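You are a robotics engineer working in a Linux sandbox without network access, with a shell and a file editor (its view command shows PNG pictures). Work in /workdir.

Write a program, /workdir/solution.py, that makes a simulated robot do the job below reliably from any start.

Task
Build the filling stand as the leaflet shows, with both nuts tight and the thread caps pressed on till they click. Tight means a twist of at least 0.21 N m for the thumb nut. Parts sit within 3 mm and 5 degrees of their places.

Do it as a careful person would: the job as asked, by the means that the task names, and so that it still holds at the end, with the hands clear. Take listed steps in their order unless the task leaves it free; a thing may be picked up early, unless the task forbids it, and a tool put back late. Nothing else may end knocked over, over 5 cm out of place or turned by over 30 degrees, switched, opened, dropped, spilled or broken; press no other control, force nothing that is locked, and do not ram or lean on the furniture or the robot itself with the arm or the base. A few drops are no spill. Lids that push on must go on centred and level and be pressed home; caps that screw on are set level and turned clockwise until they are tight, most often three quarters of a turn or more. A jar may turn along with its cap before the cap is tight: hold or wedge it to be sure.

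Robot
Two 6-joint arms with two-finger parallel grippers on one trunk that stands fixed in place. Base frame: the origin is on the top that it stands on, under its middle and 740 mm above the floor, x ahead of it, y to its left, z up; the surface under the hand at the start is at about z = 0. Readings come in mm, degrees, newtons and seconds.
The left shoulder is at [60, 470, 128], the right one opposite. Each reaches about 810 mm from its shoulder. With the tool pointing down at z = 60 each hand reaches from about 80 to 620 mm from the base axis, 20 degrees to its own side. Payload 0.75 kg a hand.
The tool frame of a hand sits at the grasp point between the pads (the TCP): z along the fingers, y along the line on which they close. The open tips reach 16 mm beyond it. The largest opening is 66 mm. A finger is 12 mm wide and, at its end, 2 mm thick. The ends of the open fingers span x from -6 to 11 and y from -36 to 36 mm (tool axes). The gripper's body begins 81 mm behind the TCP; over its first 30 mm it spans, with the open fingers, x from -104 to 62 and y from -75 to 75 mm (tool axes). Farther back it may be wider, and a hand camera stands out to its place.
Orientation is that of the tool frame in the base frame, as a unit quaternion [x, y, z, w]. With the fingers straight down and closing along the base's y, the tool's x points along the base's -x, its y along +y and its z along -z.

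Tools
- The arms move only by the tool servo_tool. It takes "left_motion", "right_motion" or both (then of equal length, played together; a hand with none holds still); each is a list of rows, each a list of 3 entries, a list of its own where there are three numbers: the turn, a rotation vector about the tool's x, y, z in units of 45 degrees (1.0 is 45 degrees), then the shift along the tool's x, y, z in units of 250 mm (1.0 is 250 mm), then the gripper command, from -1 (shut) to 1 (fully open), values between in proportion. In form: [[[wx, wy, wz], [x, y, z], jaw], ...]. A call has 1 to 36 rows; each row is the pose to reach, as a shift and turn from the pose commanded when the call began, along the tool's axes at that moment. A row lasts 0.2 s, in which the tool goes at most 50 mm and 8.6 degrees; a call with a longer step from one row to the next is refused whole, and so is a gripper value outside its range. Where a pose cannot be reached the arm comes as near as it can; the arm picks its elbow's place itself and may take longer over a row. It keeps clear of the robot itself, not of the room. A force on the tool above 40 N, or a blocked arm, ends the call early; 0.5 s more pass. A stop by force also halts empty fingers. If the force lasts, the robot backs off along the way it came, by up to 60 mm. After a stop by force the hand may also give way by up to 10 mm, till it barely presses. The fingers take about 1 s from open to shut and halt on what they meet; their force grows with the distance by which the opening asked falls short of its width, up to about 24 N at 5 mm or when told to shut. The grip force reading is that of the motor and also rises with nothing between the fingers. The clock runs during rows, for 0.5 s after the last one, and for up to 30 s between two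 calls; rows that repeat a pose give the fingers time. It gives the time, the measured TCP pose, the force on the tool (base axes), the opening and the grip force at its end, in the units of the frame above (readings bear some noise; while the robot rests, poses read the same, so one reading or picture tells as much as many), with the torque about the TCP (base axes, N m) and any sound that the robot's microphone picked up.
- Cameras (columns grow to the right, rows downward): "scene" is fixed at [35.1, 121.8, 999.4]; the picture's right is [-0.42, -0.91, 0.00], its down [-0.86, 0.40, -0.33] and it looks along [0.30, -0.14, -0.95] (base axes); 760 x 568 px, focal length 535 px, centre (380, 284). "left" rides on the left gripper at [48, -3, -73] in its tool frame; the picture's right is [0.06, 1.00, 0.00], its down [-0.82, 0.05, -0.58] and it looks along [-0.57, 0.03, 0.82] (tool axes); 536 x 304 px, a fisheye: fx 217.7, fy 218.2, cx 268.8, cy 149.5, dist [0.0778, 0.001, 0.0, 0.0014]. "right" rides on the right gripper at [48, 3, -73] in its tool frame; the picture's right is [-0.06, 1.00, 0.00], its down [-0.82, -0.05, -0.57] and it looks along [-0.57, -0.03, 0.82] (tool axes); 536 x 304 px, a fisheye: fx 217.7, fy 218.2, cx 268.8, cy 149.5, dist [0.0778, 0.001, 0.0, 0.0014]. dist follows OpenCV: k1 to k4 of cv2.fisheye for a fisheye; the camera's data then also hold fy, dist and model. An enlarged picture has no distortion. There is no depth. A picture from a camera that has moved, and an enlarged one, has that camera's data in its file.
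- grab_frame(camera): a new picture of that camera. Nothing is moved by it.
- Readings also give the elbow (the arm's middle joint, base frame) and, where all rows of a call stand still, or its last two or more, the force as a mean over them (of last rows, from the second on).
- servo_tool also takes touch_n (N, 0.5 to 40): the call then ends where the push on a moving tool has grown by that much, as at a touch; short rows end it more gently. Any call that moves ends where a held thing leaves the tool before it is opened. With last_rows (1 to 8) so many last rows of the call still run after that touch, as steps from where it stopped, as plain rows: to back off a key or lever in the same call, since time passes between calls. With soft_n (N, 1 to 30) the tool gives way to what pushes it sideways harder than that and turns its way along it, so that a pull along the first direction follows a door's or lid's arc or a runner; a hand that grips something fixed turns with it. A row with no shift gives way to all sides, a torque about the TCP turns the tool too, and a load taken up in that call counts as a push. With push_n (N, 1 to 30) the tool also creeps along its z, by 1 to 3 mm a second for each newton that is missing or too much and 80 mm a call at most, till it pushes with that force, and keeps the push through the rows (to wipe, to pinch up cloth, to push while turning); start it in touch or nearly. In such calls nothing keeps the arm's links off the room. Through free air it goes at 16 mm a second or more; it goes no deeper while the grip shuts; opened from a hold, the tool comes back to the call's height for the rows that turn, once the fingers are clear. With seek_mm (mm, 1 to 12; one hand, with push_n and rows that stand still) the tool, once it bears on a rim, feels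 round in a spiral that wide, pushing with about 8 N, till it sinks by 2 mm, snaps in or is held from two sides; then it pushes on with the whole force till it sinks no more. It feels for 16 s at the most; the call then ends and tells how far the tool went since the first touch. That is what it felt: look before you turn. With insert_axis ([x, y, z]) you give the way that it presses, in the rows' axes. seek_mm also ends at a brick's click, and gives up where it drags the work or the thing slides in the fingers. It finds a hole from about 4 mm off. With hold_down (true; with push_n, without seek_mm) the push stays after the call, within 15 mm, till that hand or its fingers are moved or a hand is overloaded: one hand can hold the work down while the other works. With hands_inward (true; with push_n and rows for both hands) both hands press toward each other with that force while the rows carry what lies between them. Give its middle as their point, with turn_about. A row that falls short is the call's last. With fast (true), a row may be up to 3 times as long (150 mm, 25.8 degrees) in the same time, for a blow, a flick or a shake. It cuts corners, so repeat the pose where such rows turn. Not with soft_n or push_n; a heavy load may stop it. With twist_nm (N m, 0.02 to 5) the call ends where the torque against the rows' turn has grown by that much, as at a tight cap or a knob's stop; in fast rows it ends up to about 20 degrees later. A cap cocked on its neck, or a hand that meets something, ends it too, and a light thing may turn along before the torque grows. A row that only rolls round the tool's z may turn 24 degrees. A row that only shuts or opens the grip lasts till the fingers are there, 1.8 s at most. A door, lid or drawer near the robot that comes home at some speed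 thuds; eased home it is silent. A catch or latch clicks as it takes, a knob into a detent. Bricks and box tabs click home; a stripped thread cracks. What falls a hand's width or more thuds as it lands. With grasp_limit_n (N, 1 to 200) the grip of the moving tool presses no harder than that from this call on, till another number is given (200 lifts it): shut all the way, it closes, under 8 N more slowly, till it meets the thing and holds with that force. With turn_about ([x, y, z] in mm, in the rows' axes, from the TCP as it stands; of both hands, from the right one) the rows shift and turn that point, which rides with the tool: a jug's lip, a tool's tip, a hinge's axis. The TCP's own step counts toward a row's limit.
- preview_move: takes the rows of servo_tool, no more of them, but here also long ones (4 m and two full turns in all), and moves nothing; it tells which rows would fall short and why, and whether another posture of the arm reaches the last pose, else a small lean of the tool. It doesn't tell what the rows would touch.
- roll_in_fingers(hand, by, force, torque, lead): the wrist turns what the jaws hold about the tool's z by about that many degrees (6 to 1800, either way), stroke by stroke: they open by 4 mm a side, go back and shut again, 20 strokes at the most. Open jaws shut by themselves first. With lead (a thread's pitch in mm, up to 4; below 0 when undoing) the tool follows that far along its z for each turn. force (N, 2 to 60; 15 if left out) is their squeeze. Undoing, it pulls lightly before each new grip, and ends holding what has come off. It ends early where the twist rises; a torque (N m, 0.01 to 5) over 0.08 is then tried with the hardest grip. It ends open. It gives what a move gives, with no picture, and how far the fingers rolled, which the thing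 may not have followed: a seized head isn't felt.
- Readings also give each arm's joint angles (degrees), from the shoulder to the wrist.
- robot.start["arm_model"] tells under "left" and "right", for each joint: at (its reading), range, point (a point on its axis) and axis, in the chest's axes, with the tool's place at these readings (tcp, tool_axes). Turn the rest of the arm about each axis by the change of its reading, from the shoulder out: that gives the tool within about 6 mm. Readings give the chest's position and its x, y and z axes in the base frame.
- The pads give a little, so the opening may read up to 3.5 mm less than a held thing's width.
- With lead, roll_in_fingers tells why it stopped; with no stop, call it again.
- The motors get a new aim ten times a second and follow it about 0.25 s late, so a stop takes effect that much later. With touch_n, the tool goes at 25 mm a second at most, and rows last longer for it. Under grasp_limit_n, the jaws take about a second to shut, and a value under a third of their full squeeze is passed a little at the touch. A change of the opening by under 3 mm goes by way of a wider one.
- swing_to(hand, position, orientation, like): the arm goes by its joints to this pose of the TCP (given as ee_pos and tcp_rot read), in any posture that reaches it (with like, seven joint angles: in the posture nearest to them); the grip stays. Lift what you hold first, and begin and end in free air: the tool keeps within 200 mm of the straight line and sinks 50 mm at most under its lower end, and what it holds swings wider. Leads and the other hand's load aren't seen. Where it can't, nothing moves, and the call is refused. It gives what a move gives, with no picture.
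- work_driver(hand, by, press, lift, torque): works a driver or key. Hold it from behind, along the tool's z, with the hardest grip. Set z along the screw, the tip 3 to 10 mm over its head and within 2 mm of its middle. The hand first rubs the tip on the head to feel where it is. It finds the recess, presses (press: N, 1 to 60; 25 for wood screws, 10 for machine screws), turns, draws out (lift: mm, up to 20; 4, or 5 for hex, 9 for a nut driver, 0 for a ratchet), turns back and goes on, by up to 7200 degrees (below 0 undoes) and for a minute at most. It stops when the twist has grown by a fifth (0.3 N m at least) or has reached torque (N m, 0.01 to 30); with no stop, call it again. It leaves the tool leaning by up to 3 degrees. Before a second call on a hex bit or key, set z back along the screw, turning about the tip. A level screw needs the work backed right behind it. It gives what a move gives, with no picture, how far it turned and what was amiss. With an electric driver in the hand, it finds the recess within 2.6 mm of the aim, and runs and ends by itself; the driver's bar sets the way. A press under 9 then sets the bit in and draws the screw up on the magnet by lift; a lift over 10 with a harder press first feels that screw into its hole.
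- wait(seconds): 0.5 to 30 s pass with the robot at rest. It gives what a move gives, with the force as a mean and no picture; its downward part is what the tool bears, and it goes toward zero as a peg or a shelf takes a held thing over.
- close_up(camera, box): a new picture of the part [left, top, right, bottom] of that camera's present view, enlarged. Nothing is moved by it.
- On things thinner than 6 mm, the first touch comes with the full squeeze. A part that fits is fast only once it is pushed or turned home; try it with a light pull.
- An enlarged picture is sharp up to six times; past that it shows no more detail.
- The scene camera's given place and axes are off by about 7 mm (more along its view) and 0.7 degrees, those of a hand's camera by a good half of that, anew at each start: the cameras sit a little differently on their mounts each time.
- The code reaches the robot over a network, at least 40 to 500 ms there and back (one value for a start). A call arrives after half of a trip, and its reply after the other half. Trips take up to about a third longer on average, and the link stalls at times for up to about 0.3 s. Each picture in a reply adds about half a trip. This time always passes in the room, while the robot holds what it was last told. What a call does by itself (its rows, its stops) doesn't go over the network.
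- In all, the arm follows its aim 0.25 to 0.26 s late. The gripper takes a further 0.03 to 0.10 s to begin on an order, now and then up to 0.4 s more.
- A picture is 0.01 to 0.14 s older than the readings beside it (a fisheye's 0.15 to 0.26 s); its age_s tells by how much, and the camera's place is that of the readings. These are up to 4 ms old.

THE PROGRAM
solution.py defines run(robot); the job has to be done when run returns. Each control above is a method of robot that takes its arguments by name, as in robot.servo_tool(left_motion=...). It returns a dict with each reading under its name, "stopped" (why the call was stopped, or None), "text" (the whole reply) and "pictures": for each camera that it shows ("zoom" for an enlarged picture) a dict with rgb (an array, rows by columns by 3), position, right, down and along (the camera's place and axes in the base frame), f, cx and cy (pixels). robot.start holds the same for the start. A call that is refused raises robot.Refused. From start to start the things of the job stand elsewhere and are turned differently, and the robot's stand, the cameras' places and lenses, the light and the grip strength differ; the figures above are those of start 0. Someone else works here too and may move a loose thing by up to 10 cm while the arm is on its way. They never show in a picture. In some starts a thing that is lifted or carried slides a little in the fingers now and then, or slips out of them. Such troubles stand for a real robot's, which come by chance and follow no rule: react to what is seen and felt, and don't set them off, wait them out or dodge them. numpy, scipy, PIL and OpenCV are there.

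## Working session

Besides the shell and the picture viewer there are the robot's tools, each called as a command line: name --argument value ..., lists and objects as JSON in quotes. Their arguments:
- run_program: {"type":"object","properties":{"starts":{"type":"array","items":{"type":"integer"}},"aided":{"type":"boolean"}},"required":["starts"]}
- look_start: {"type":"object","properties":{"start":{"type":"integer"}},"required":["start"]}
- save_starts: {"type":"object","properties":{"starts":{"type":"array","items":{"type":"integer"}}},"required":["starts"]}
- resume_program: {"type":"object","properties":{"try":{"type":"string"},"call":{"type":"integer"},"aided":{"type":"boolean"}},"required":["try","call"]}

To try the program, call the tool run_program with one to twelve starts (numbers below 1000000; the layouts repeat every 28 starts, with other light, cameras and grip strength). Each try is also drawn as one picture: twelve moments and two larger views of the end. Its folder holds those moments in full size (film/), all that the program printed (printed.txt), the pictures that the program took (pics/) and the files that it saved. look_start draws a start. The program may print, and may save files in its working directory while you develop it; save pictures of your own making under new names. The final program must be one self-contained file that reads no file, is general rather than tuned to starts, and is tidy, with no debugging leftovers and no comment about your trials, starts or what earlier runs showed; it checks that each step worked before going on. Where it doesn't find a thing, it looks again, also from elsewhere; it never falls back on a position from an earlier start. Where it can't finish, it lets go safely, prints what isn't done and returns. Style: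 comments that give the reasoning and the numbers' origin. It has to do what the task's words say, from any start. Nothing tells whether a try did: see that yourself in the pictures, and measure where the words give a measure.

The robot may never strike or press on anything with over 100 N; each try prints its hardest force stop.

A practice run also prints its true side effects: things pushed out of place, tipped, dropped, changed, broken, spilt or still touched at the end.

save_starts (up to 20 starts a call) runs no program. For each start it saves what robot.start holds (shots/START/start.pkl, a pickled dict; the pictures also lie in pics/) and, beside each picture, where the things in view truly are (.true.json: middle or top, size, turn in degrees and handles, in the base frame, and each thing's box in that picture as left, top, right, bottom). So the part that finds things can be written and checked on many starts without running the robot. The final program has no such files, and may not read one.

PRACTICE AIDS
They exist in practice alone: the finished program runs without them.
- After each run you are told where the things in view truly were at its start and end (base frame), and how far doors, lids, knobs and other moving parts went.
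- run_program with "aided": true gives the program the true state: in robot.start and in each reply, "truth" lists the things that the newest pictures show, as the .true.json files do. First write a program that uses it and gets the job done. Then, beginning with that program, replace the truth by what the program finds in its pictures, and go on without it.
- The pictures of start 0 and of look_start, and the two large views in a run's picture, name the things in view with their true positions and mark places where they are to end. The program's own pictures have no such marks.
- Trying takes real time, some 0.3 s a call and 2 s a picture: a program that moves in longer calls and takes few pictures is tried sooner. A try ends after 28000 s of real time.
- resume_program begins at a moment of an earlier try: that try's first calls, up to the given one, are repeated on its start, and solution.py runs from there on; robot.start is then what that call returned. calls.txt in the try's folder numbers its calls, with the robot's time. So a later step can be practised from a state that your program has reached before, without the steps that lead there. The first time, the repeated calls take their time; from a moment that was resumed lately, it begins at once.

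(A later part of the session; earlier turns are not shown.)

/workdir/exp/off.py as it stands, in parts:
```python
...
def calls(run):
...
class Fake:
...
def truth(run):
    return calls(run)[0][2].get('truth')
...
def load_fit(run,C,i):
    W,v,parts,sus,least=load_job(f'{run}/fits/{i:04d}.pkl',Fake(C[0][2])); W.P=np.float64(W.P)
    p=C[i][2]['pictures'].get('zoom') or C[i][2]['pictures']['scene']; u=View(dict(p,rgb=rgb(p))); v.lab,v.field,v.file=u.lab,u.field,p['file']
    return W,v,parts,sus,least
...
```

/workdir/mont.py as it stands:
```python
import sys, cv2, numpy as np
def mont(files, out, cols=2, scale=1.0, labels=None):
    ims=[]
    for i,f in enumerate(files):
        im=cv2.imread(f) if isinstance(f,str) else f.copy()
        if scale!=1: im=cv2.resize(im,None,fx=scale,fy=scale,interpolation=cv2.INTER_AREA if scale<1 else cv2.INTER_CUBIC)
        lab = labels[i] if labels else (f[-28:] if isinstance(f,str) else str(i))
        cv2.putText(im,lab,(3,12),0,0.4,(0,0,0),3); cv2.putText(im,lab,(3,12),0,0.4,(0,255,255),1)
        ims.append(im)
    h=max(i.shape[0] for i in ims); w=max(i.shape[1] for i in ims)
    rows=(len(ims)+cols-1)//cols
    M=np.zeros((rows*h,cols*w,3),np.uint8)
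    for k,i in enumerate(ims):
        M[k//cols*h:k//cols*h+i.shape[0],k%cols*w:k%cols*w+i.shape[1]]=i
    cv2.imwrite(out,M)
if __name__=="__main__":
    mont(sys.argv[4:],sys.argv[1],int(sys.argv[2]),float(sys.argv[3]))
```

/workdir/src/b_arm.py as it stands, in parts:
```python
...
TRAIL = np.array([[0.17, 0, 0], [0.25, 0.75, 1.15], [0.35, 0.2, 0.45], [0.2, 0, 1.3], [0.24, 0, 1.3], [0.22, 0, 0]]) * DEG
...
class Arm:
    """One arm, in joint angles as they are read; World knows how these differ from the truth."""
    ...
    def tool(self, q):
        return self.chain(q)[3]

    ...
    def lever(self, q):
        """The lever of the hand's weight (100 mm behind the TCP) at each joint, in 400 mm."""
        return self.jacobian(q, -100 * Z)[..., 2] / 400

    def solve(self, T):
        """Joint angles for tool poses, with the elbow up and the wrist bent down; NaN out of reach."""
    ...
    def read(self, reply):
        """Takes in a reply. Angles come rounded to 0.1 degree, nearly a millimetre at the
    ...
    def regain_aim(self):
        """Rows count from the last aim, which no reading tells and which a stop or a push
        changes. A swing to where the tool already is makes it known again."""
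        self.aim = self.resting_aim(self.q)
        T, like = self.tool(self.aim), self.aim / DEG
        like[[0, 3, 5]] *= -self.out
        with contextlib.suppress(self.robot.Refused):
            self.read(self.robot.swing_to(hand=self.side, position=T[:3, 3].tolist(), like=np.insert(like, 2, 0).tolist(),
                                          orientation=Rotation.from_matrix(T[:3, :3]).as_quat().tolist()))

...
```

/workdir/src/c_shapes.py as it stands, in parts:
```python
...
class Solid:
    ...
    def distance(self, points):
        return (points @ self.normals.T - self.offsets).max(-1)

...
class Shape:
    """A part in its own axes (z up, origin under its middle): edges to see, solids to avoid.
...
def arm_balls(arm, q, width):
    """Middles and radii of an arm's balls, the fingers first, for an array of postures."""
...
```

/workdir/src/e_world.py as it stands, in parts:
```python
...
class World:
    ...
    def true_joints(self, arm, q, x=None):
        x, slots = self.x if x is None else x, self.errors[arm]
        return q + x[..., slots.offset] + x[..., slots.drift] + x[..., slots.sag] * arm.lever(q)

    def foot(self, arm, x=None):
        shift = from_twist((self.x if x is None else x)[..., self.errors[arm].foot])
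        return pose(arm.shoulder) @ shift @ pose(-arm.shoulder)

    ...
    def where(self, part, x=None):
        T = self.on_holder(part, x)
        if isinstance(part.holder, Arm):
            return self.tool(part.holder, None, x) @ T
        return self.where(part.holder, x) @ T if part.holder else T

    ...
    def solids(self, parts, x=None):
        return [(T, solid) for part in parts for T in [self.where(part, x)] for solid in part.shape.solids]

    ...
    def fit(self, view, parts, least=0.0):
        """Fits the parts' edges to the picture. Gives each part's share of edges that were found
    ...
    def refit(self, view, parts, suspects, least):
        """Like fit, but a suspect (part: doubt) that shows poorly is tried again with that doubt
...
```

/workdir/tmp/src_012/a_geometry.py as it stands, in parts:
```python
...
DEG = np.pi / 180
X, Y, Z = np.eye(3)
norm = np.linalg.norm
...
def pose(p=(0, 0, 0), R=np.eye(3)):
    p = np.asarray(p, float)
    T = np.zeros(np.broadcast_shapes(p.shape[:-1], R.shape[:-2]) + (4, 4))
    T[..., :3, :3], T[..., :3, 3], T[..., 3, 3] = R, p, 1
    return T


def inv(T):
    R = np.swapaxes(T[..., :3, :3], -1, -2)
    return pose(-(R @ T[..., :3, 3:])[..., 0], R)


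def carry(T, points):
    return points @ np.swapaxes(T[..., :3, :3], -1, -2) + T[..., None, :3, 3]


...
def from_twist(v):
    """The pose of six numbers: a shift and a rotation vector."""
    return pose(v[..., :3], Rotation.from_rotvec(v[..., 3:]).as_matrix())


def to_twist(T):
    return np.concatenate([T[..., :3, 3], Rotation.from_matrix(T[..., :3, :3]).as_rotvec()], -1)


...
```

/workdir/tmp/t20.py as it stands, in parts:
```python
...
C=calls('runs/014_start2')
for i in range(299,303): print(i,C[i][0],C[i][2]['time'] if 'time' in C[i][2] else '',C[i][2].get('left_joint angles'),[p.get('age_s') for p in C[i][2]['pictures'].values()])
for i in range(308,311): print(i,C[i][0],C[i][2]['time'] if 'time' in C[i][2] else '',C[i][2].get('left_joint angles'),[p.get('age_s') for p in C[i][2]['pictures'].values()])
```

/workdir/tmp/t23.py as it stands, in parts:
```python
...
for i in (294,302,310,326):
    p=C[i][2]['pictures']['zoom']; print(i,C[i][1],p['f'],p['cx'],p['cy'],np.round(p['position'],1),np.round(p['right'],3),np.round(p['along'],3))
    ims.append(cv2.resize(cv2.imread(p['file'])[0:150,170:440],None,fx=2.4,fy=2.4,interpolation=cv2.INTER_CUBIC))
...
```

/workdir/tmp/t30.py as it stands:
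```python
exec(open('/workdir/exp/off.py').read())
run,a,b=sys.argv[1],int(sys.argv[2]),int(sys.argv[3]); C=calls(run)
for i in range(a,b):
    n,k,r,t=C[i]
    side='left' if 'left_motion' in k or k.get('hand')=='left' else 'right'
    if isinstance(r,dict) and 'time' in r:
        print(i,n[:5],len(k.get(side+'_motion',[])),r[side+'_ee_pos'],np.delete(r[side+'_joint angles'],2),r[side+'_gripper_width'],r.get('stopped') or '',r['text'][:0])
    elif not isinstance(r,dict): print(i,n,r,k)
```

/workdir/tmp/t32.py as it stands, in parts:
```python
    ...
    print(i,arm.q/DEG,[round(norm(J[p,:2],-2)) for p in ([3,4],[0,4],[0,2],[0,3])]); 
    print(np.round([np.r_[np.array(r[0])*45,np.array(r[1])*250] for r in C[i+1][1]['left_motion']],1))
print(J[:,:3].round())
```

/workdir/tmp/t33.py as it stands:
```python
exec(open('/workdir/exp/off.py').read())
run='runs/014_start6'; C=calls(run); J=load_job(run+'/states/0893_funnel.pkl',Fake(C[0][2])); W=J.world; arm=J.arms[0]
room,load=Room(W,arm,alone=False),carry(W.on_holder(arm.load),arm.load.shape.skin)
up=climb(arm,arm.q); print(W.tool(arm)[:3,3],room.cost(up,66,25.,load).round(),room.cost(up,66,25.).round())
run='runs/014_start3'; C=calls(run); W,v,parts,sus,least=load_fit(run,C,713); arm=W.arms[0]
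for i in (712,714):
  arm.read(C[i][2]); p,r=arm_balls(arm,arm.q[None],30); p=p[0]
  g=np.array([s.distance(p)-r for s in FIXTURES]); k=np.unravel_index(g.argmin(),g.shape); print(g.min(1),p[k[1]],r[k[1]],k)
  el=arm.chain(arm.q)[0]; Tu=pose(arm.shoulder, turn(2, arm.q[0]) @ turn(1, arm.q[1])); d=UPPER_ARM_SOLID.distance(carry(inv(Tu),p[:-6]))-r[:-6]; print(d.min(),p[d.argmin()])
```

```bash
cd /workdir; cat tmp/t21.py tmp/t9.py; cat exp/replay.py
```

```text
exec(open('/workdir/exp/off.py').read())
run,fit,a,b=sys.argv[1],sys.argv[2],int(sys.argv[3]),int(sys.argv[4]); C=calls(run)
W,v,parts,sus,least=load_job(f'{run}/fits/{int(fit):04d}.pkl',Fake(C[0][2])); W.P=np.float64(W.P)
p=C[int(fit)][2]['pictures']['zoom']; u=View(dict(p,rgb=rgb(p))); v.lab,v.field=u.lab,u.field
W.refit(v,parts,sus,least); part=parts[0]; arm=part.holder; tray=[p for p in W.parts if p.kind=='tray'][0]
for i in range(a,b):
    n,k,r,t=C[i]
    if 'time' not in r or n=='close_up': continue
    arm.read(r); T=W.where(part); tr=[t for t in r['truth'] if part.kind in t['name']]; tr=min(tr,key=lambda t:norm(np.array(t['centre'])-T[:3,3]-77*Z)); tt=[t for t in r['truth'] if 'tray' in t['name']][0]
    off=np.array(tt['centre'])-W.where(tray)[:3,3]-11*Z
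    print(i,len(k.get(arm.side+'_motion',[])),'q',(arm.q/DEG).round(2),'mid',(carry(T,77*Z[None])[0]+off).round(1),'true',tr['centre'],tr['tilt'],'est tilt',(T[:2,2]/DEG).round(1),'F',np.round(r[arm.side+'_contact_force']),r[arm.side+'_gripper_width'])
exec(open('/workdir/exp/off.py').read())
_tp=try_pose
def try_pose(W,V,p,T,d,h=None):
    r=_tp(W,V,p,T,d,h)
    if not r or T[2,2]<.9: LOG.append('%s%s%s(%.0f,%.0f)'%('+' if r else '-',p.kind[:3],'~'*int(T[2,2]<.9),*carry(T,Z[None]*p.shape.height/2)[0,:2]))
    return r
for s in sys.argv[1:]:
  run='runs/008_start'+s; C,W,V=survey(run,20); restore(W,f'tmp/cal{s}.pkl'); t0=time.process_time(); LOG=[]
  T=find_flat(W,V[:1]+V[7:10],'leaflet',np.add.outer(W.parts[2].T[:2,3]+[70,0],[0,0])+[[-60,60],[-120,120]],24); L=W.add('leaflet'); W.put(L,T,spread(3,1,1,1)); W.fit(V[0],[L])
  for kind in LOOSE:
    for i in range(LOOSE[kind][0]): W.add(kind)
    find_loose(W,V[1:],kind)
  print(s,len(W.placed()),LOG,'t%.0f'%(time.process_time()-t0),np.array([p.hue for p in W.parts if p.hue])/DEG,np.array(colours_on_leaflet(W,V[1:],L) or 0)/DEG)
  pickle.dump((W.x,W.P,[(p.kind,p.T,p.hue) for p in W.parts]),open(f'tmp/w{s}.pkl','wb'))
# replays the logged replies of a try to the built solution.py (smoke test): RUN
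import sys,os,runpy,pickle,glob,cv2,shutil
src=open('/workdir/exp/off.py').read(); exec(src[src.index('def calls'):src.index('class Fake')])
C=calls(os.path.abspath(sys.argv[1])); shutil.rmtree('/tmp/rp',ignore_errors=True); os.makedirs('/tmp/rp'); os.chdir('/tmp/rp')
def full(r):
    r=dict(r); r['pictures']={k:dict(p,rgb=rgb(p)) if p.get('file') else p for k,p in r['pictures'].items()}; return r
class R:
    class Refused(Exception): pass
    start=full(C[0][2]); i=0
    def __getattr__(s,n):
        def f(**k):
            R.i+=1
            if R.i>=len(C) or C[R.i][0]!=n: raise SystemExit('diverged or ended at %d: %s'%(R.i,n))
            if isinstance(C[R.i][2],str): raise R.Refused(C[R.i][2])
            return full(C[R.i][2])
        return f
runpy.run_path('/workdir/solution.py')['run'](R())
```

```bash
cd /workdir; export OMP_NUM_THREADS=1; ls runs/014_start6/states | grep -E "^08[89]|^09[01]"; sed -i "s/0893_funnel.pkl/0894_funnel.pkl/" tmp/t33.py; python3 tmp/t33.py; cat > tmp/t34.py <<'E'
exec(open('/workdir/exp/off.py').read())
def variant(rings,z1=114,z2=130):
    return Shape(rings=rings, folds=[(24, 1, -90, 0), (24.2, z1, 0, 35)], cones=[(24.5, 0, 24.5, z1), (24.2, z1, 14, z2), (13.2, 135, 13.2, 154)])
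R=[(12.6, 129), (15.8, 135), (13.3, 153)]
VAR={'now':variant(R),'only129':variant(R[:1]),'only135':variant(R[1:2]),'only153':variant(R[2:]),'none':variant([(0.5,60)]),'low':variant([(r,z-1.7) for r,z in R])}
out=collections.defaultdict(list)
for s in (0,2,3,6,7,11):
    run=f'runs/014_start{s}'; C=calls(run)
    ids=[int(l.split()[0]) for l in open(run+'/trace.txt') if 'fit bottle held hand' in l][:3]
    for i in ids:
        for name,sh in VAR.items():
            W,v,parts,sus,least=load_fit(run,C,i); part=parts[0]; part.shape=sh
            tray=[p for p in W.parts if p.kind=='tray'][0]
            def err():
                T=W.where(part); r=C[i-1][2]; tr=min([t for t in r['truth'] if 'bottle' in t['name']],key=lambda t:norm(np.array(t['centre'])-T[:3,3]-77*Z)); tt=[t for t in r['truth'] if 'tray' in t['name']][0]
                return (carry(T,77*Z[None])[0]+np.array(tt['centre'])-W.where(tray)[:3,3]-11*Z-tr['centre'])[2]
            if name=='now': out['before'].append(err())
            sh_=W.fit(v,parts); out[name].append(err()); out[name+' share'].append(sh_[0])
for k,x in out.items(): print(k,'%.2f +- %.2f'%(np.mean(x),np.std(x)),np.round(x,1) if 'share' not in k else '')
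E
python3 tmp/t34.py
```

```text
0884_funnel.pkl
0894_funnel.pkl
0895_funnel.pkl
0914_funnel.pkl
[245.04  55.7  194.43] [   4. 1005.    4.    4.    2.    2.    0.    0.    0.    0.    0.    0.    0.    0.] [3. 2. 1. 0. 0. 0. 0. 0. 0. 0. 0. 0. 0. 0.]
[324.85 294.44 680.02  69.36 719.26  69.18] [ 127.29 -366.98  195.66] 25.0 (np.int64(5), np.int64(50))
12.980713185904122 [ 127.29 -366.98  195.66]
[324.76 294.35 679.98  67.47 719.22  67.89] [ 162.99 -396.99   73.9 ] 6.0 (np.int64(3), np.int64(9))
10.992188094828649 [ 125.92 -367.44  193.53]
before -0.60 +- 0.99 [ 0.2  0.5  0.1 -0.6 -1.3 -0.7 -1.9 -1.4 -1.5  0.6 -1.9 -2.  -2.  -0.2  0.1  1.1  0.3 -0.2]
now -1.94 +- 0.67 [-1.5  0.  -1.7 -1.3 -2.4 -2.2 -2.8 -1.9 -1.7 -2.2 -2.1 -2.6 -3.  -2.1 -1.5 -1.4 -2.4 -2.3]
now share 0.60 +- 0.06 
only129 -2.13 +- 0.97 [-2.9 -0.9 -2.3  0.  -2.3 -3.5 -3.  -2.1 -1.9 -2.4 -2.4 -3.3 -3.  -1.  -1.7 -0.3 -2.8 -2.4]
only129 share 0.65 +- 0.06 
only135 -2.12 +- 0.77 [-2.7 -0.5 -1.8 -2.3 -2.5 -3.3 -3.  -1.8 -1.8 -2.2 -2.3 -2.5 -3.  -2.2 -1.8 -0.1 -2.3 -2.2]
only135 share 0.68 +- 0.06 
only153 -2.08 +- 0.78 [-3.1  0.3 -1.9 -1.7 -2.6 -2.5 -2.5 -1.8 -1.5 -2.2 -2.1 -2.6 -3.3 -2.4 -1.6 -1.2 -2.5 -2.4]
only153 share 0.62 +- 0.06 
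none -2.12 +- 0.91 [-3.  -0.1 -2.1  0.1 -2.6 -2.5 -3.  -2.  -1.7 -1.  -2.3 -2.6 -3.1 -2.6 -1.6 -2.7 -2.8 -2.5]
none share 0.69 +- 0.06 
low -1.38 +- 1.19 [ 0.3  0.9 -3.1  0.6 -1.2 -1.4 -2.5 -1.9 -1.  -1.3 -1.6 -2.3 -3.6 -2.  -1.8  0.2 -1.4 -1.9]
low share 0.57 +- 0.04 
```

```bash
cd /workdir; export OMP_NUM_THREADS=1; nproc; cat > tmp/t34.py <<'E'
exec(open('/workdir/exp/off.py').read())
import copy
def variant(rings,z1=114,z2=130,r=24.5,r2=14,dz=0):
    return Shape(rings=[(a,b+dz) for a,b in rings], folds=[(24, 1, -90, 0), (r-.3, z1, 0, 35)], cones=[(r, 0, r, z1), (r-.3, z1, r2, z2), (13.2, 135+dz, 13.2, 154)])
R=[(12.6, 129), (15.8, 135), (13.3, 153)]
VAR={'now':variant(R),'r24':variant(R,r=24),'z112':variant(R,112,128),'z112low':variant(R,112,128,dz=-2),'z113low1':variant(R,113,129,dz=-1),'z111':variant(R,111,127,dz=-2),'z112 r24.2':variant(R,112,128,24.2,dz=-1),'r2 13':variant(R,113,129,r2=13,dz=-1)}
out=collections.defaultdict(list)
for s in (0,2,3,6,7,11):
    run=f'runs/014_start{s}'; C=calls(run)
    ids=[int(l.split()[0]) for l in open(run+'/trace.txt') if 'fit bottle held hand' in l][:3]
    for i in ids:
        W,v,parts,sus,least=load_fit(run,C,i); part=parts[0]; x,P=W.x.copy(),W.P.copy()
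        for name,sh in VAR.items():
            part.shape=sh; W.x,W.P=x.copy(),P.copy()
            tray=[p for p in W.parts if p.kind=='tray'][0]
            def err():
                T=W.where(part); r=C[i-1][2]; tr=min([t for t in r['truth'] if 'bottle' in t['name']],key=lambda t:norm(np.array(t['centre'])-T[:3,3]-77*Z)); tt=[t for t in r['truth'] if 'tray' in t['name']][0]
                return (carry(T,77*Z[None])[0]+np.array(tt['centre'])-W.where(tray)[:3,3]-11*Z-tr['centre'])
            sh_=W.fit(v,parts); e=err(); out[name].append([e[2],norm(e[:2]),sh_[0]])
for k,x in out.items(): print(k,np.mean(x,0),np.std(x,0))
E
python3 tmp/t34.py
```

```text
1
now [-1.94  1.65  0.6 ] [0.67 0.76 0.06]
r24 [-1.1   1.46  0.63] [0.74 0.81 0.05]
z112 [-2.02  1.78  0.62] [0.81 0.91 0.05]
z112low [-1.37  2.1   0.58] [0.94 1.21 0.07]
z113low1 [-1.39  1.77  0.6 ] [0.83 0.75 0.04]
z111 [-0.98  1.77  0.61] [1.01 1.15 0.05]
z112 r24.2 [-1.08  1.65  0.61] [0.99 1.09 0.06]
r2 13 [-1.24  1.97  0.59] [0.7  0.72 0.05]
```

```bash
cd /workdir; export OMP_NUM_THREADS=1; sed -i "s/^VAR=.*/VAR={'r24':variant(R,r=24),'r23.6':variant(R,r=23.6),'r24 113':variant(R,113,129,r=24,dz=-.5),'r24 r13.3':variant(R,r=24,r2=13.3),'r23.8 113 13.3':variant(R,113,129,r=23.8,r2=13.3),'r24 112 130':variant(R,112,130,r=24,r2=13.3),'r24 112 128':variant(R,112,128,r=24)}/" tmp/t34.py; python3 tmp/t34.py; python3 - <<'E'
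exec(open('/workdir/exp/off.py').read())
print([t for t in truth('runs/014_start0') if 'bottle' in t['name']][0])
E
```

```text
r24 [-1.15  1.37  0.64] [0.64 0.81 0.05]
r23.6 [-0.99  1.35  0.6 ] [0.74 0.79 0.07]
r24 113 [-0.97  1.14  0.64] [0.87 0.73 0.06]
r24 r13.3 [-1.04  1.32  0.64] [0.89 1.01 0.05]
r23.8 113 13.3 [-0.91  1.27  0.63] [0.71 0.89 0.07]
r24 112 130 [-1.07  1.49  0.64] [0.63 0.88 0.07]
r24 112 128 [-1.06  1.74  0.62] [0.72 1.11 0.06]
{'name': 'uncapped bottle', 'centre': [293.0, -457.0, 77.0], 'size': [50.0, 48.0, 154.0], 'yaw': 155.0, 'tilt': 0, 'foot_top_z': [0.0, 154.0]}
```

```bash
cd /workdir; export OMP_NUM_THREADS=1; grep -hE "settle.* 1[2-6]$" runs/014_start*/trace.txt | cut -c1-100; grep -E "SURVEY|PICK bottle|PLACED bottle" runs/014_start{0,1,4}/trace.txt | cut -c10-230; ls runs/014_start{0,1,4}/states | tr '\n' ' '
```

```text
 269    settle [-0.9 -0.4  5.2] -> [ 1.1 -1.9  5.3] 16
 317    settle [-21.4 -15.8   1.9] -> [-18.6  -7.1   3.3] 16
 401    settle [-19.4 -14.7   4.2] -> [-16.3  -5.8   2.7] 16
 432    settle [11.2 15.8 -4.7] -> [11.6  8.6  6.2] 16
 494    settle [-0.6  1.7  8.7] -> [-1.4  0.   5.3] 12
 709    settle [ 13.2 -23.9   2.8] -> [ 11.7 -24.1   0.8] 16
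 728    settle [ 14.9 -22.3   5.5] -> [ 12.5 -20.9   2.5] 16
 746    settle [ 12.7 -25.7   5.2] -> [  6.9 -14.    2.3] 16
 513    settle [-4.2  2.7  0.1] -> [-2.9  1.7  1.2] 16
 534    settle [-4.   2.8  2. ] -> [-1.9  1.3  2.3] 16
 560    settle [-2.7  2.3  2.7] -> [-2.1  1.1  1.4] 16
 584    settle [-3.3  2.5  0.6] -> [-2.   1.5  1.9] 16
 730    settle [ 2.   0.6 42.3] -> [  4.5  27.9 247.8] 16
 801    settle [ 0.7  0.5 44. ] -> [ -9.   17.6 255. ] 16
 861    settle [ 23.  -22.7  20.4] -> [ 42.4  33.6 266.9] 16
 921    settle [-1.9  1.1 49.6] -> [ -4.6  13.8 254.6] 16
 978    settle [ 21.6 -19.7  20.4] -> [ 33.6   0.5 309.1] 16
 322    settle [-0.2 -1.   8.2] -> [ 0.7 -1.   7.5] 16
 487    settle [12.8 -7.2  8.4] -> [ 22.9 -13.4   2.8] 16
 505    settle [ 21.7 -15.9   3.2] -> [ 17.6 -11.    8.4] 16
 668    settle [  8.8 -11.7   2.8] -> [  8.1 -12.5   0.9] 16
 803    settle [ 2.4  2.6 -4.2] -> [4.5 3.3 8.8] 16
1065    settle [3.9 1.5 7.2] -> [ 3.2 -0.1  7.4] 16
1086    settle [4.4 0.  3. ] -> [ 2.2 -1.2  5.9] 16
1111    settle [5.4 0.8 4. ] -> [ 2.2 -1.3  8.2] 16
  90    settle [-1.2 -0.   6.2] -> [0.7 1.  6.6] 12
 884    settle [ 2.6 -0.8  7.4] -> [1.3 1.9 9.7] 16
start0/trace.txt:  40 SURVEY 22 missing [] cpu 36 [ 53. 136.  32.] []
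start0/trace.txt:  72 PICK bottle [ 297. -460.   -0.] right cost 0.0 lean 0 to [ 302. -112.   18.]
start0/trace.txt:  93 PLACED bottle seated True sure True fast False [0. 0. 0. 0. 0. 0.]
start0/trace.txt:  93 PICK bottle [ 568. -421.    0.] right cost 0.0 lean 0 to [ 306. -180.   18.]
start0/trace.txt: 118 PLACED bottle seated False sure True fast False [ 1.7 -0.9  4.   1.2 -1.   0. ]
start0/trace.txt: 118 PICK bottle [ 345. -318.   -1.] right cost 0.0 lean 0 to [298. -45.  19.]
start0/trace.txt: 139 PLACED bottle seated False sure True fast False [ 3.4 -1.5 -1.9 -0.5 -1.1  0. ]
start0/trace.txt: 139 PICK bottle [296. -48.  17.] right cost 0.0 lean 0 to [298. -45.  19.]
start0/trace.txt: 157 PLACED bottle seated True sure True fast False [0. 0. 0. 0. 0. 0.]
start0/trace.txt: 157 PICK bottle [ 305. -182.   22.] right cost 0.0 lean 0 to [ 306. -181.   18.]
start0/trace.txt: 178 PLACED bottle seated False sure True fast False [ 2.  -1.8 -4.2 -0.7 -1.1  0. ]
start0/trace.txt: 178 PICK bottle [ 304. -183.   14.] right cost 0.0 lean 0 to [ 306. -181.   18.]
start0/trace.txt: 217 PLACED bottle seated False sure False fast False [0.  0.  8.9 0.  0.  0. ]
start0/trace.txt: 254 SURVEY 21 missing ['bottle'] cpu 28 [ 53. 136.  32.] []
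start0/trace.txt: 288 SURVEY 21 missing ['bottle'] cpu 23 [ 53. 136.  32.] []
start0/trace.txt: 322 SURVEY 21 missing ['bottle'] cpu 22 [ 53. 136.  32.] []
start0/trace.txt: 359 SURVEY 21 missing ['bottle'] cpu 27 [ 53. 136.  32.] []
start0/trace.txt: 393 SURVEY 21 missing ['bottle'] cpu 23 [ 53. 136.  32.] []
start0/trace.txt: 427 SURVEY 21 missing ['bottle'] cpu 23 [ 53. 136.  32.] []
start0/trace.txt: 464 SURVEY 21 missing ['bottle'] cpu 26 [ 53. 136.  32.] []
start0/trace.txt: 498 SURVEY 21 missing ['bottle'] cpu 26 [ 53. 136.  32.] []
start0/trace.txt: 532 SURVEY 21 missing ['bottle'] cpu 22 [ 53. 136.  32.] []
start0/trace.txt: 569 SURVEY 21 missing ['bottle'] cpu 23 [ 53. 136.  32.] []
start0/trace.txt: 605 SURVEY 21 missing ['bottle'] cpu 22 [ 53. 136.  32.] []
start0/trace.txt: 639 SURVEY 21 missing ['bottle'] cpu 25 [ 53. 136.  32.] []
start0/trace.txt: 675 SURVEY 21 missing ['bottle'] cpu 26 [ 53. 136.  32.] []
start0/trace.txt: 711 SURVEY 21 missing ['bottle'] cpu 30 [ 53. 136.  32.] []
start0/trace.txt: 745 SURVEY 21 missing ['bottle'] cpu 21 [ 53. 136.  32.] []
start0/trace.txt: 781 SURVEY 21 missing ['bottle'] cpu 22 [ 53. 136.  32.] []
start0/trace.txt: 817 SURVEY 21 missing ['bottle'] cpu 23 [ 53. 136.  32.] []
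start0/trace.txt: 851 SURVEY 21 missing ['bottle'] cpu 22 [ 53. 136.  32.] []
start1/trace.txt:  40 SURVEY 22 missing [] cpu 37 [ 54. 137.  31.] []
start1/trace.txt:  70 PICK bottle [ 145. -120.    1.] right cost 0.0 lean 0 to [ 318. -166.   18.]
start1/trace.txt: 133 PLACED bottle seated False sure False fast False [0.  0.  6.5 0.  0.  0. ]
start1/trace.txt: 170 SURVEY 22 missing [] cpu 37 [ 54. 137.  31.] [('bottle', [250.0, 115.0, 21.0, -1.0, 88.0, 1.0])]
start1/trace.txt: 170 PICK bottle [250. 115.  21.] left cost 16.3 lean 90 to [ 100. -180.    0.]
start1/trace.txt: 210 SURVEY 22 missing [] cpu 33 [ 54. 137.  31.] [('funnel', [378.0, 130.0, 2.0, 3.0, 69.0, -4.0]), ('bottle', [290.0, 117.0, 25.0, -1.0, 88.0, 1.0])]
start1/trace.txt: 210 PICK bottle [290. 117.  25.] left cost 16.6 lean 70 to [100. -40.   0.]
start1/trace.txt: 250 SURVEY 22 missing [] cpu 26 [ 54. 137.  31.] []
start1/trace.txt: 250 PICK bottle [289. 117.  26.] left cost 16.3 lean 70 to [100. -40.   0.]
start1/trace.txt: 309 SURVEY 22 missing [] cpu 13 [ 54. 137.  31.] []
start1/trace.txt: 309 PICK bottle [291. 116.  27.] left cost 13.1 lean 70 to [120.  20.   0.]
start4/trace.txt:  41 SURVEY 22 missing [] cpu 37 [ 51. 136.  33.] []
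start4/trace.txt:  61 PICK bottle [ 197. -298.   -1.] right cost 0.2 lean 10 to [320. -38.  18.]
start4/trace.txt:  83 PLACED bottle seated True sure True fast False [0. 0. 0. 0. 0. 0.]
start4/trace.txt:  83 PICK bottle [ 368. -331.   -0.] right cost 0.0 lean 0 to [ 322. -106.   18.]
start4/trace.txt: 103 PLACED bottle seated True sure True fast False [0. 0. 0. 0. 0. 0.]
start4/trace.txt: 103 PICK bottle [ 258. -489.   -0.] right cost 0.1 lean 0 to [ 323. -174.   18.]
start4/trace.txt: 221 PLACED bottle seated False sure True fast False [ 0.4  0.1  9.2 -0.6 -0.   0. ]
start4/trace.txt: 221 PICK bottle [ 323. -174.   27.] right cost 0.0 lean 0 to [ 323. -174.   18.]
start4/trace.txt: 265 SURVEY 22 missing [] cpu 28 [ 51. 136.  33.] [('bottle', [450.0, 44.0, 27.0, 127.0, 0.0, -128.0])]
start4/trace.txt: 265 PICK bottle [450.  44.  27.] left cost 27.7 lean 100 to [220.   0.   0.]
start4/trace.txt: 303 SURVEY 22 missing [] cpu 25 [ 51. 136.  33.] [('bottle', [291.0, 149.0, 30.0, -0.0, 90.0, 0.0])]
start4/trace.txt: 303 PICK bottle [291. 149.  30.] left cost 15.3 lean 60 to [ 160. -220.    0.]
start4/trace.txt: 358 SURVEY 21 missing ['funnel'] cpu 12 [ 51. 136.  33.] [('bottle', [147.0, 516.0, 257.0, -3.0, 56.0, 11.0])]
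start4/trace.txt: 389 SURVEY 21 missing ['funnel'] cpu 13 [ 51. 136.  33.] [('bottle', [149.0, 516.0, 259.0, -3.0, 56.0, 11.0])]
runs/014_start0/states: 0003_tray.pkl 0040_tray.pkl 0072_bottle.pkl 0072_tray.pkl 0093_bottle.pkl 0118_bottle.pkl 0139_bottle.pkl 0157_bottle.pkl 0178_bottle.pkl 0217_bottle.pkl 0254_bottle.pkl 0288_bottle.pkl 0322_bottle.pkl 0359_bottle.pkl 0393_bottle.pkl 0427_bottle.pkl 0464_bottle.pkl 0498_bottle.pkl 0532_bottle.pkl 0569_bottle.pkl 0605_bottle.pkl 0639_bottle.pkl 0675_bottle.pkl 0711_bottle.pkl 0745_bottle.pkl 0781_bottle.pkl 0817_bottle.pkl  runs/014_start1/states: 0003_tray.pkl 0040_tray.pkl 0070_bottle.pkl 0070_tray.pkl 0133_bottle.pkl 0170_bottle.pkl 0176_bottle.pkl 0210_bottle.pkl 0216_bottle.pkl 0250_bottle.pkl 0272_bottle.pkl 0309_bottle.pkl  runs/014_start4/states: 0004_tray.pkl 0041_tray.pkl 0061_bottle.pkl 0061_tray.pkl 0083_bottle.pkl 0103_bottle.pkl 0200_bottle.pkl 0221_bottle.pkl 0228_bottle.pkl 0265_bottle.pkl 0269_bottle.pkl 0303_bottle.pkl 0329_bottle.pkl 0333_bottle.pkl 0358_bottle.pkl 0364_bottle.pkl 0389_bottle.pkl 
```

```bash
cd /workdir; export OMP_NUM_THREADS=1; grep -nE "^(1065| 884| 322| 269) +settle" runs/014_start*/trace.txt | cut -c1-60; awk '$1>=1035' runs/014_start6/trace.txt | cut -c1-150 | head -30; python3 tmp/t30.py runs/014_start6 1049 1066
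```

```text
runs/014_start1/trace.txt:58: 269    settle [-0.9 -0.4  5.2]
runs/014_start11/trace.txt:112: 269    settle [-2.   0.9 -4.
runs/014_start11/trace.txt:136: 322    settle [-18.3  -6.1  
runs/014_start2/trace.txt:89: 269    settle [0.2 0.5 4.4] ->
runs/014_start4/trace.txt:85: 322    settle [-0.2 -1.   8.2]
runs/014_start6/trace.txt:411:1065    settle [3.9 1.5 7.2] -
runs/014_start7/trace.txt:295: 884    settle [ 2.6 -0.8  7.4
1037    sink 6.5 -> -4.4 rel [-2.  -0.6 11.6] 3
1042    sink 3.6 -> 3.3 rel [1.1 0.1 3.6] 4
1045    fit strainer seated hand s98 b74 r83 f92 f86 f96 s95 s96 c98 n65 moved [ 0.3  0.4  0.7 -0.3  0.1  0. ]
1045 PLACED strainer seated True sure True fast False [0. 0. 0. 0. 0. 0.]
1045 PICK lid [602. 141.  -3.] left cost 4.3 lean 20 to [120. -60.   0.]
1048    fit lid loose hand l86 moved [-1.3  0.9  0.3 -0.1 -0.   0. ]
1065    settle [3.9 1.5 7.2] -> [ 3.2 -0.1  7.4] 16
1066    grip 14.8
1069    fit lid held hand l80 moved [  0.5  -3.3   0.8 -10.    0.4   0. ]
1086    settle [4.4 0.  3. ] -> [ 2.2 -1.2  5.9] 16
1091    sink 5.4 -> 4.6 rel [-0.6  2.7  5.1] 5
1093    fit lid held hand l81 b38 moved [-0.1 -0.3 -0.1 -1.1  0.3  0. ]
1094    fit lid held scene l96 b53 t62 moved [-3.4  0.6 -0.8  6.  10.7  0.8] [-1.1  0.6  0.  -0.  -0.   0. ]
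1111    settle [5.4 0.8 4. ] -> [ 2.2 -1.3  8.2] 16
1115    sink 7.7 -> 7.8 rel [-1.3  3.9  8.3] 4
1049 servo 9 [603.1, 137.8, 31.8] [32.3 52.1 46.6 -3.1 61.8  2. ] 28.2  
1050 servo 2 [601.1, 139.1, 24.6] [31.9 52.7 46.7 -1.6 62.1  1.8] 28.2  
1051 servo 2 [600.9, 139.3, 24.8] [31.6 52.7 46.5 -0.5 62.4  1.9] 28.2  
1052 servo 2 [602.7, 138.2, 27.5] [31.3 52.8 45.9  0.6 62.4  1.9] 28.2  
1053 servo 2 [602.9, 138.3, 26.6] [30.9 53.5 44.6  1.7 63.6  1.9] 28.2  
1054 servo 2 [603.4, 137.7, 28.2] [30.6 53.9 43.6  2.9 64.5  2. ] 28.2  
1055 servo 2 [602.4, 137.6, 26.7] [30.4 54.3 42.9  3.8 65.3  2. ] 28.2  
1056 servo 2 [602.9, 137.1, 27.0] [30.2 55.1 41.2  4.5 66.7  2.1] 28.2  
1057 servo 2 [603.7, 138.7, 29.7] [29.9 55.4 40.2  5.  67.8  1.9] 28.2  
1058 servo 2 [602.3, 139.1, 26.0] [29.5 55.9 39.8  6.3 68.5  1.9] 28.2  
1059 servo 2 [603.1, 139.9, 27.6] [29.2 56.  39.4  7.2 68.8  2. ] 28.2  
1060 servo 2 [602.7, 138.8, 28.0] [28.9 56.2 39.1  8.4 69.1  2. ] 28.2  
1061 servo 2 [604.9, 139.4, 30.9] [28.6 57.  37.   9.1 70.6  2.1] 28.2  
1062 servo 2 [603.1, 140.4, 26.7] [28.2 57.3 37.1 10.4 71.   1.7] 28.2  
1063 servo 2 [603.2, 139.7, 29.9] [27.9 57.4 36.4 11.5 71.7  2.1] 28.2  
1064 servo 2 [602.5, 138.5, 26.4] [27.7 57.8 36.4 12.7 71.6  2. ] 28.2  
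1065 servo 2 [604.1, 137.8, 30.6] [27.5 58.2 34.9 13.1 72.4  2.3] 28.6  
```

```bash
cd /workdir; export OMP_NUM_THREADS=1; cat > tmp/t35.py <<'E'
exec(open('/workdir/exp/off.py').read())
run='runs/014_start6'; C=calls(run)
for fit,ids in ((786,(787,795)),(1048,(1049,1050,1055,1064))):
  W,v,parts,sus,least=load_fit(run,C,fit); W.refit(v,parts,sus,least); arm=W.arms[1]; L=[p for p in W.parts if p.kind=='leaflet'][0]
  print('leaflet',W.where(L)[:3,3],carry(W.where(L),np.array([[-210,0,0],[-210,0,320.],[210,0,0]])))
  for i in ids:
    arm.read(C[i][2]); p,r=arm_balls(arm,W.true_joints(arm,arm.q[None]),arm.width); p=carry(W.foot(arm),p[0])
    g=np.array([s.distance(carry(inv(T),p))-r for T,s in W.solids([L])]); k=np.unravel_index(g.argmin(),g.shape); print(i,'leaflet gap',g.min(1),p[k[1]],r[k[1]],'table gap',(p[:,2]-r).min().round(1),'F',C[i][2]['left_contact_force'],C[i][2]['left_wrist_torque'], 'off',(W.true_joints(arm,arm.q)-arm.q)/DEG)
print([(t['name'],t['centre'],t['size']) for t in C[0][2]['truth'] if t['centre'][1]>60])
print(arm.trail/DEG, arm.breakaway.T)
E
python3 tmp/t35.py
```

```text
leaflet [ 550.89 -158.76   -0.8 ] [[ 549.71   51.23   -0.22]
 [ 696.38   51.26  284.19]
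 [ 552.06 -368.76   -1.39]]
787 leaflet gap [21.12 26.12] [614.5   97.29 153.19] 25.0 table gap 7.6 F [-15.4, 9.3, -5.1] [-0.09, -0.37, 0.13] off [ 1.1  -0.29 -1.04 -1.98 -1.36  0.02]
795 leaflet gap [29.74 35.4 ] [541.32  82.03  14.5 ] 2.0 table gap 12.5 F [-4.7, 3.2, 0.7] [0.09, 0.37, -0.17] off [ 1.1  -0.29 -1.03 -1.98 -1.36  0.02]
leaflet [ 551.06 -158.84   -0.84] [[ 549.87   51.16   -0.22]
 [ 696.6    51.13  284.16]
 [ 552.24 -368.83   -1.47]]
1049 leaflet gap [40.43 45.43] [631.42 116.53 172.26] 25.0 table gap 17.6 F [9.2, -6.9, 3.4] [0.26, 0.29, 0.04] off [ 0.99 -0.35 -1.03 -1.95 -1.4   0.1 ]
1050 leaflet gap [43.56 48.56] [633.36 119.7  164.57] 25.0 table gap 10.2 F [9.0, -6.1, 0.8] [0.12, 0.37, 0.08] off [ 0.99 -0.35 -1.03 -1.95 -1.4   0.1 ]
1055 leaflet gap [53.22 58.5 ] [562.19 105.92 120.96] 17.0 table gap 11.5 F [-23.2, 13.2, -2.6] [-0.24, -0.25, 0.07] off [ 0.99 -0.35 -1.03 -1.96 -1.4   0.1 ]
1064 leaflet gap [54.81 60.46] [575.39 116.31 129.04] 17.0 table gap 10.0 F [-2.5, 0.9, 0.9] [0.0, 0.18, 0.0] off [ 0.99 -0.34 -1.02 -1.96 -1.4   0.1 ]
[('filling funnel', [257.0, 138.0, 39.0], [56.0, 56.0, 78.0]), ('funnel lid', [599.0, 133.0, 13.0], [58.0, 58.0, 26.0]), ('funnel lid', [387.0, 176.0, 13.0], [58.0, 58.0, 26.0])]
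[[ 0.26  0.    0.  ]
 [ 0.26  0.7   0.99]
 [ 0.36  0.21  0.75]
 [ 0.17  0.    1.31]
 [ 0.21 -0.01  1.25]
 [ 0.22 -0.    0.  ]] [[1.8  1.87 1.5  0.99 1.75 1.6 ]
 [1.8  0.87 1.5  1.65 1.05 1.6 ]]
```

```bash
cd /workdir; export OMP_NUM_THREADS=1; cat > tmp/t36.py <<'E'
exec(open('/workdir/exp/off.py').read())
for s in (0,1,2,3,4,6,7,11):
    C=calls(f'runs/014_start{s}'); print(s,[(i,k.get('hand'),r[:90]) for i,(n,k,r,t) in enumerate(C) if isinstance(r,str)][:4],sum(n=='swing_to' for n,*_ in C))
C=calls('runs/014_start6')
for i,(n,k,r,t) in enumerate(C):
    if n=='swing_to' and k['hand']=='left' and not isinstance(r,str): print(i,np.round(k['position'],1),r['left_ee_pos'],np.round(k['like'],1),r['left_joint angles'], r['text'].split('elbow')[-1][:200].replace('\n','|'))
E
python3 tmp/t36.py
```

```text
0 [] 2
1 [] 3
2 [] 11
3 [(780, None, 'row 1 steps farther than a row can; nothing moved'), (883, None, 'row 1 steps farther than a row can; nothing moved')] 9
4 [] 2
6 [] 13
7 [] 10
11 [] 16
2 [351.3  41.4 243.6] [352.5, 39.5, 231.0] [ 55.8  41.4   0.   23.1  -0.  114.2  55.7] [55.8, 42.9, 0.0, 22.8, 0.0, 114.5, 55.7] : [108.2, -462.0, 431.2]|chest position: [-0.1, 0.0, 128.0]|chest axes: [[1.0, 0.0, 0.0], [0.0, 1.0, 0.0], [0.0, 0.0, 1.0]]
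```

```bash
cd /workdir; export OMP_NUM_THREADS=1; cat > tmp/t36.py <<'E'
exec(open('/workdir/exp/off.py').read())
for s in (6,11,2):
  C=calls(f'runs/014_start{s}'); last={}; out=[]
  for i,(n,k,r,t) in enumerate(C):
    if isinstance(r,dict) and 'left_ee_pos' in r:
        side='left' if 'left_motion' in k or k.get('hand')=='left' else 'right'; o='right' if side=='left' else 'left'
        if o in last and norm(np.subtract(r[o+'_ee_pos'],last[o]))>0.8: out.append((i,n[:5],o[0],np.subtract(r[o+'_ee_pos'],last[o]).round(1).tolist(),bool(C[i-1][2].get('stopped')),bool(r.get('stopped'))))
        last={x:r[x+'_ee_pos'] for x in ('left','right')}
  print(s,out[:14])
E
python3 tmp/t36.py
```

```text
6 [(3, 'servo', 'l', [-0.3, 0.5, -3.3], False, False), (916, 'servo', 'l', [0.2, 0.1, 1.0], False, False)]
11 [(5, 'servo', 'l', [-0.7, 0.3, 1.1], False, False)]
2 [(3, 'servo', 'l', [0.2, 0.0, -2.7], False, False)]
```

```bash
cd /workdir; export OMP_NUM_THREADS=1; cat > tmp/t37.py <<'E'
exec(open('/workdir/exp/off.py').read())
from scipy.optimize import least_squares
def segs(run,side):
    C=calls(run); arm=Arm(Fake(C[0][2]),side); T=None; S=[]
    for i,(n,k,r,t) in enumerate(C[1:],1):
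        if not isinstance(r,dict) or 'time' not in r: continue
        if n=='swing_to' and k['hand']==side:
            T=pose(k['position'],Rotation.from_quat(k['orientation']).as_matrix()); arm.read(r); S.append([i,to_twist(inv(T)@arm.tool(arm.q)),[]])
        elif side+'_motion' in k and T is not None:
            rows=k[side+'_motion']; Ts=[T@from_twist(np.r_[np.array(x[1])*250,np.array(x[0])*45*DEG]) for x in rows]; T=Ts[-1]; q0=arm.q; arm.read(r)
            if len(rows)>5 and not r['stopped'] and np.allclose(Ts[-2],Ts[-3]): S[-1][2].append((Ts[-2],arm.q,arm.solve(Ts[-2])-arm.solve(Ts[-5]),Ts[-1]))
    return arm,S
for s in sys.argv[1:]:
  for side in ('left','right'):
    arm,S=segs('runs/014_start'+s,side)
    for i,m,D in S:
        if len(D)<8: continue
        T,q,d,_=map(np.array,zip(*D)); way=np.sign(d); ok=abs(d)>1.0*DEG; lev=arm.lever(q)
        def res(e): return np.nan_to_num(((arm.solve(T@from_twist(np.r_[e[:3],e[3:]*DEG]))-q-TRAIL[:,2]*lev-way*(TRAIL[:,0]+TRAIL[:,1]*abs(lev)))/DEG)[ok])
        f=least_squares(res,np.zeros(6),loss='soft_l1',f_scale=.2)
        print(s,side,i,len(D),'meas-cmd',np.r_[m[:3],m[3:]/DEG].round(1),'fit',f.x.round(1),'rms %.2f -> %.2f'%(res(np.zeros(6)).std(),f.fun.std()))
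E
python3 tmp/t37.py 6 2 3 11 7 0
```

```text
6 left 2 50 meas-cmd [-1.  -1.7 12.7 -1.3  0.9  0. ] fit [ 0.1  0.2  1.   0.1 -0.   0.1] rms 0.43 -> 0.37
6 right 1 85 meas-cmd [-1.5  0.2  7.7  0.2  1.3 -0. ] fit [-0.   0.   0.4 -0.  -0.  -0. ] rms 0.27 -> 0.25
6 right 407 12 meas-cmd [-0.8  0.1 13.5 -0.1  1.9 -0.1] fit [ 0.2 -0.5  0.2 -0.  -0.   0. ] rms 0.22 -> 0.17
6 right 523 17 meas-cmd [-1.   1.8 14.1 -0.5  1.5 -0.1] fit [-0.2 -0.2  0.3  0.   0.1  0.1] rms 0.25 -> 0.23
6 right 695 84 meas-cmd [ 0.3 -0.1  5.2 -0.2  1.  -0.2] fit [ 0.3  0.2  0.4  0.   0.  -0. ] rms 0.34 -> 0.33
2 left 2 20 meas-cmd [-1.2 -2.6 20.3 -1.9  1.4  0. ] fit [-0.5  0.4  0.7  0.   0.1 -0.1] rms 0.38 -> 0.26
2 left 365 9 meas-cmd [-0.2  1.  14.8 -0.7  1.6 -0.4] fit [ 0.3 -0.7  0.6  0.1  0.2  0. ] rms 0.34 -> 0.31
2 left 415 35 meas-cmd [-1.3  0.8 13.2  0.5  1.5 -0.2] fit [ 0.6 -0.9  0.3  0.   0.1  0.2] rms 0.40 -> 0.36
2 right 1 83 meas-cmd [-0.4  0.4  8.4  0.7  1.2  0. ] fit [-0.6  0.6 -0.7 -0.1 -0.   0.1] rms 0.35 -> 0.29
2 right 692 55 meas-cmd [ 0.5  1.6 14.  -1.1  1.7 -0.4] fit [ 0.2 -0.   0.1 -0.1  0.  -0.1] rms 0.36 -> 0.36
3 left 2 24 meas-cmd [-0.6 -1.1 11.8 -1.4  1.   0. ] fit [ 0.  -0.6  0.2  0.1 -0.   0.1] rms 0.31 -> 0.30
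3 left 385 9 meas-cmd [ 0.1  6.2 12.9 -0.7  1.5 -0.7] fit [ 0.6 -0.3  0.8 -0.   0.2  0. ] rms 0.25 -> 0.22
3 left 452 44 meas-cmd [ 0.3 -1.3 14.8 -0.9  1.4  0. ] fit [ 0.2 -0.5 -0.6  0.1  0.1  0.1] rms 0.26 -> 0.23
3 right 1 71 meas-cmd [-0.5  0.4  8.8  0.7  1.2 -0. ] fit [-0.2 -0.3  0.1  0.  -0.   0.1] rms 0.25 -> 0.25
3 right 284 25 meas-cmd [ 5.6  0.9 16.6  0.1  2.1 -0.1] fit [1.1 0.5 1.9 0.2 0.  0.1] rms 0.69 -> 0.40
3 right 594 40 meas-cmd [-4.5  7.1 11.5 -0.7  1.3 -1. ] fit [-0.9  0.6 -0.7 -0.  -0.1  0.2] rms 2.80 -> 2.74
3 right 781 19 meas-cmd [ 0.7 -0.6  1.7 -0.4 -0.2  0.2] fit [-2.8  0.2 -4.1  1.  -1.5  2.2] rms 13.80 -> 13.84
3 right 884 17 meas-cmd [-0.7  1.5  1.6  0.5  0.4 -0.1] fit [-1.   4.6 -1.2 -0.7 -0.5  1.5] rms 4.45 -> 4.12
11 left 2 24 meas-cmd [-0.8 -1.4 14.  -1.6  0.8 -0. ] fit [-0.1 -0.3  0.2  0.1  0.1  0. ] rms 0.23 -> 0.20
11 left 329 9 meas-cmd [-2.8 -4.4 12.7  0.4  1.5  0.5] fit [ 0.4  0.5 -0.6 -0.   0.   0.1] rms 0.26 -> 0.21
11 left 435 19 meas-cmd [ 1.9 -3.6 11.9 -1.3  0.8  0.3] fit [-0.3 -0.3 -0.6  0.3  0.1  0.1] rms 0.27 -> 0.19
11 right 1 69 meas-cmd [-0.1  0.1  7.5  0.7  1.3 -0. ] fit [ 0.3 -0.1 -0.2  0.   0.1  0.1] rms 0.22 -> 0.20
11 right 637 17 meas-cmd [-0.7  0.8  8.2  0.2  1.4 -0.3] fit [-0.3  0.4 -0.3  0.  -0.1 -0.1] rms 0.17 -> 0.15
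7 left 2 67 meas-cmd [-1.2 -1.2 14.4 -1.6  0.9 -0.1] fit [-0.5 -1.6  0.9  0.4  0.1  0. ] rms 0.42 -> 0.37
7 right 1 77 meas-cmd [-1.2  0.5  7.9  0.6  1.3 -0. ] fit [-0.4  0.3 -0.3  0.   0.  -0.1] rms 0.28 -> 0.24
7 right 324 12 meas-cmd [ 3.4  1.8 17.9 -1.6  1.1  0.2] fit [ 0.6  0.  -0.1  0.1  0.1  0. ] rms 0.25 -> 0.23
7 right 367 27 meas-cmd [ 3.7  2.1 17.7 -1.6  1.1  0.2] fit [-0.1 -0.4 -0.  -0.1  0.1 -0. ] rms 0.53 -> 0.44
7 right 610 12 meas-cmd [ 3.9  3.2 13.8  1.4  1.3 -0.9] fit [ 0.2 -0.3 -0.5  0.   0.  -0. ] rms 0.29 -> 0.24
7 right 664 17 meas-cmd [-1.9 -0.8 15.2 -0.8  1.6 -0. ] fit [ 0.1 -0.4 -0.1  0.2 -0.  -0. ] rms 0.20 -> 0.19
7 right 809 33 meas-cmd [-0.7  0.   4.8 -0.5  0.9 -0.1] fit [ 0.3 -0.2  0.1  0.1  0.  -0. ] rms 0.17 -> 0.17
0 left 2 116 meas-cmd [-0.9 -1.3 13.  -1.4  1.   0. ] fit [ 0.1 -0.3  0.1 -0.  -0.   0. ] rms 0.18 -> 0.18
0 right 1 204 meas-cmd [-1.4  1.8  7.4  1.   0.8 -0. ] fit [0.3 0.2 0.3 0.  0.1 0.1] rms 0.22 -> 0.21
```

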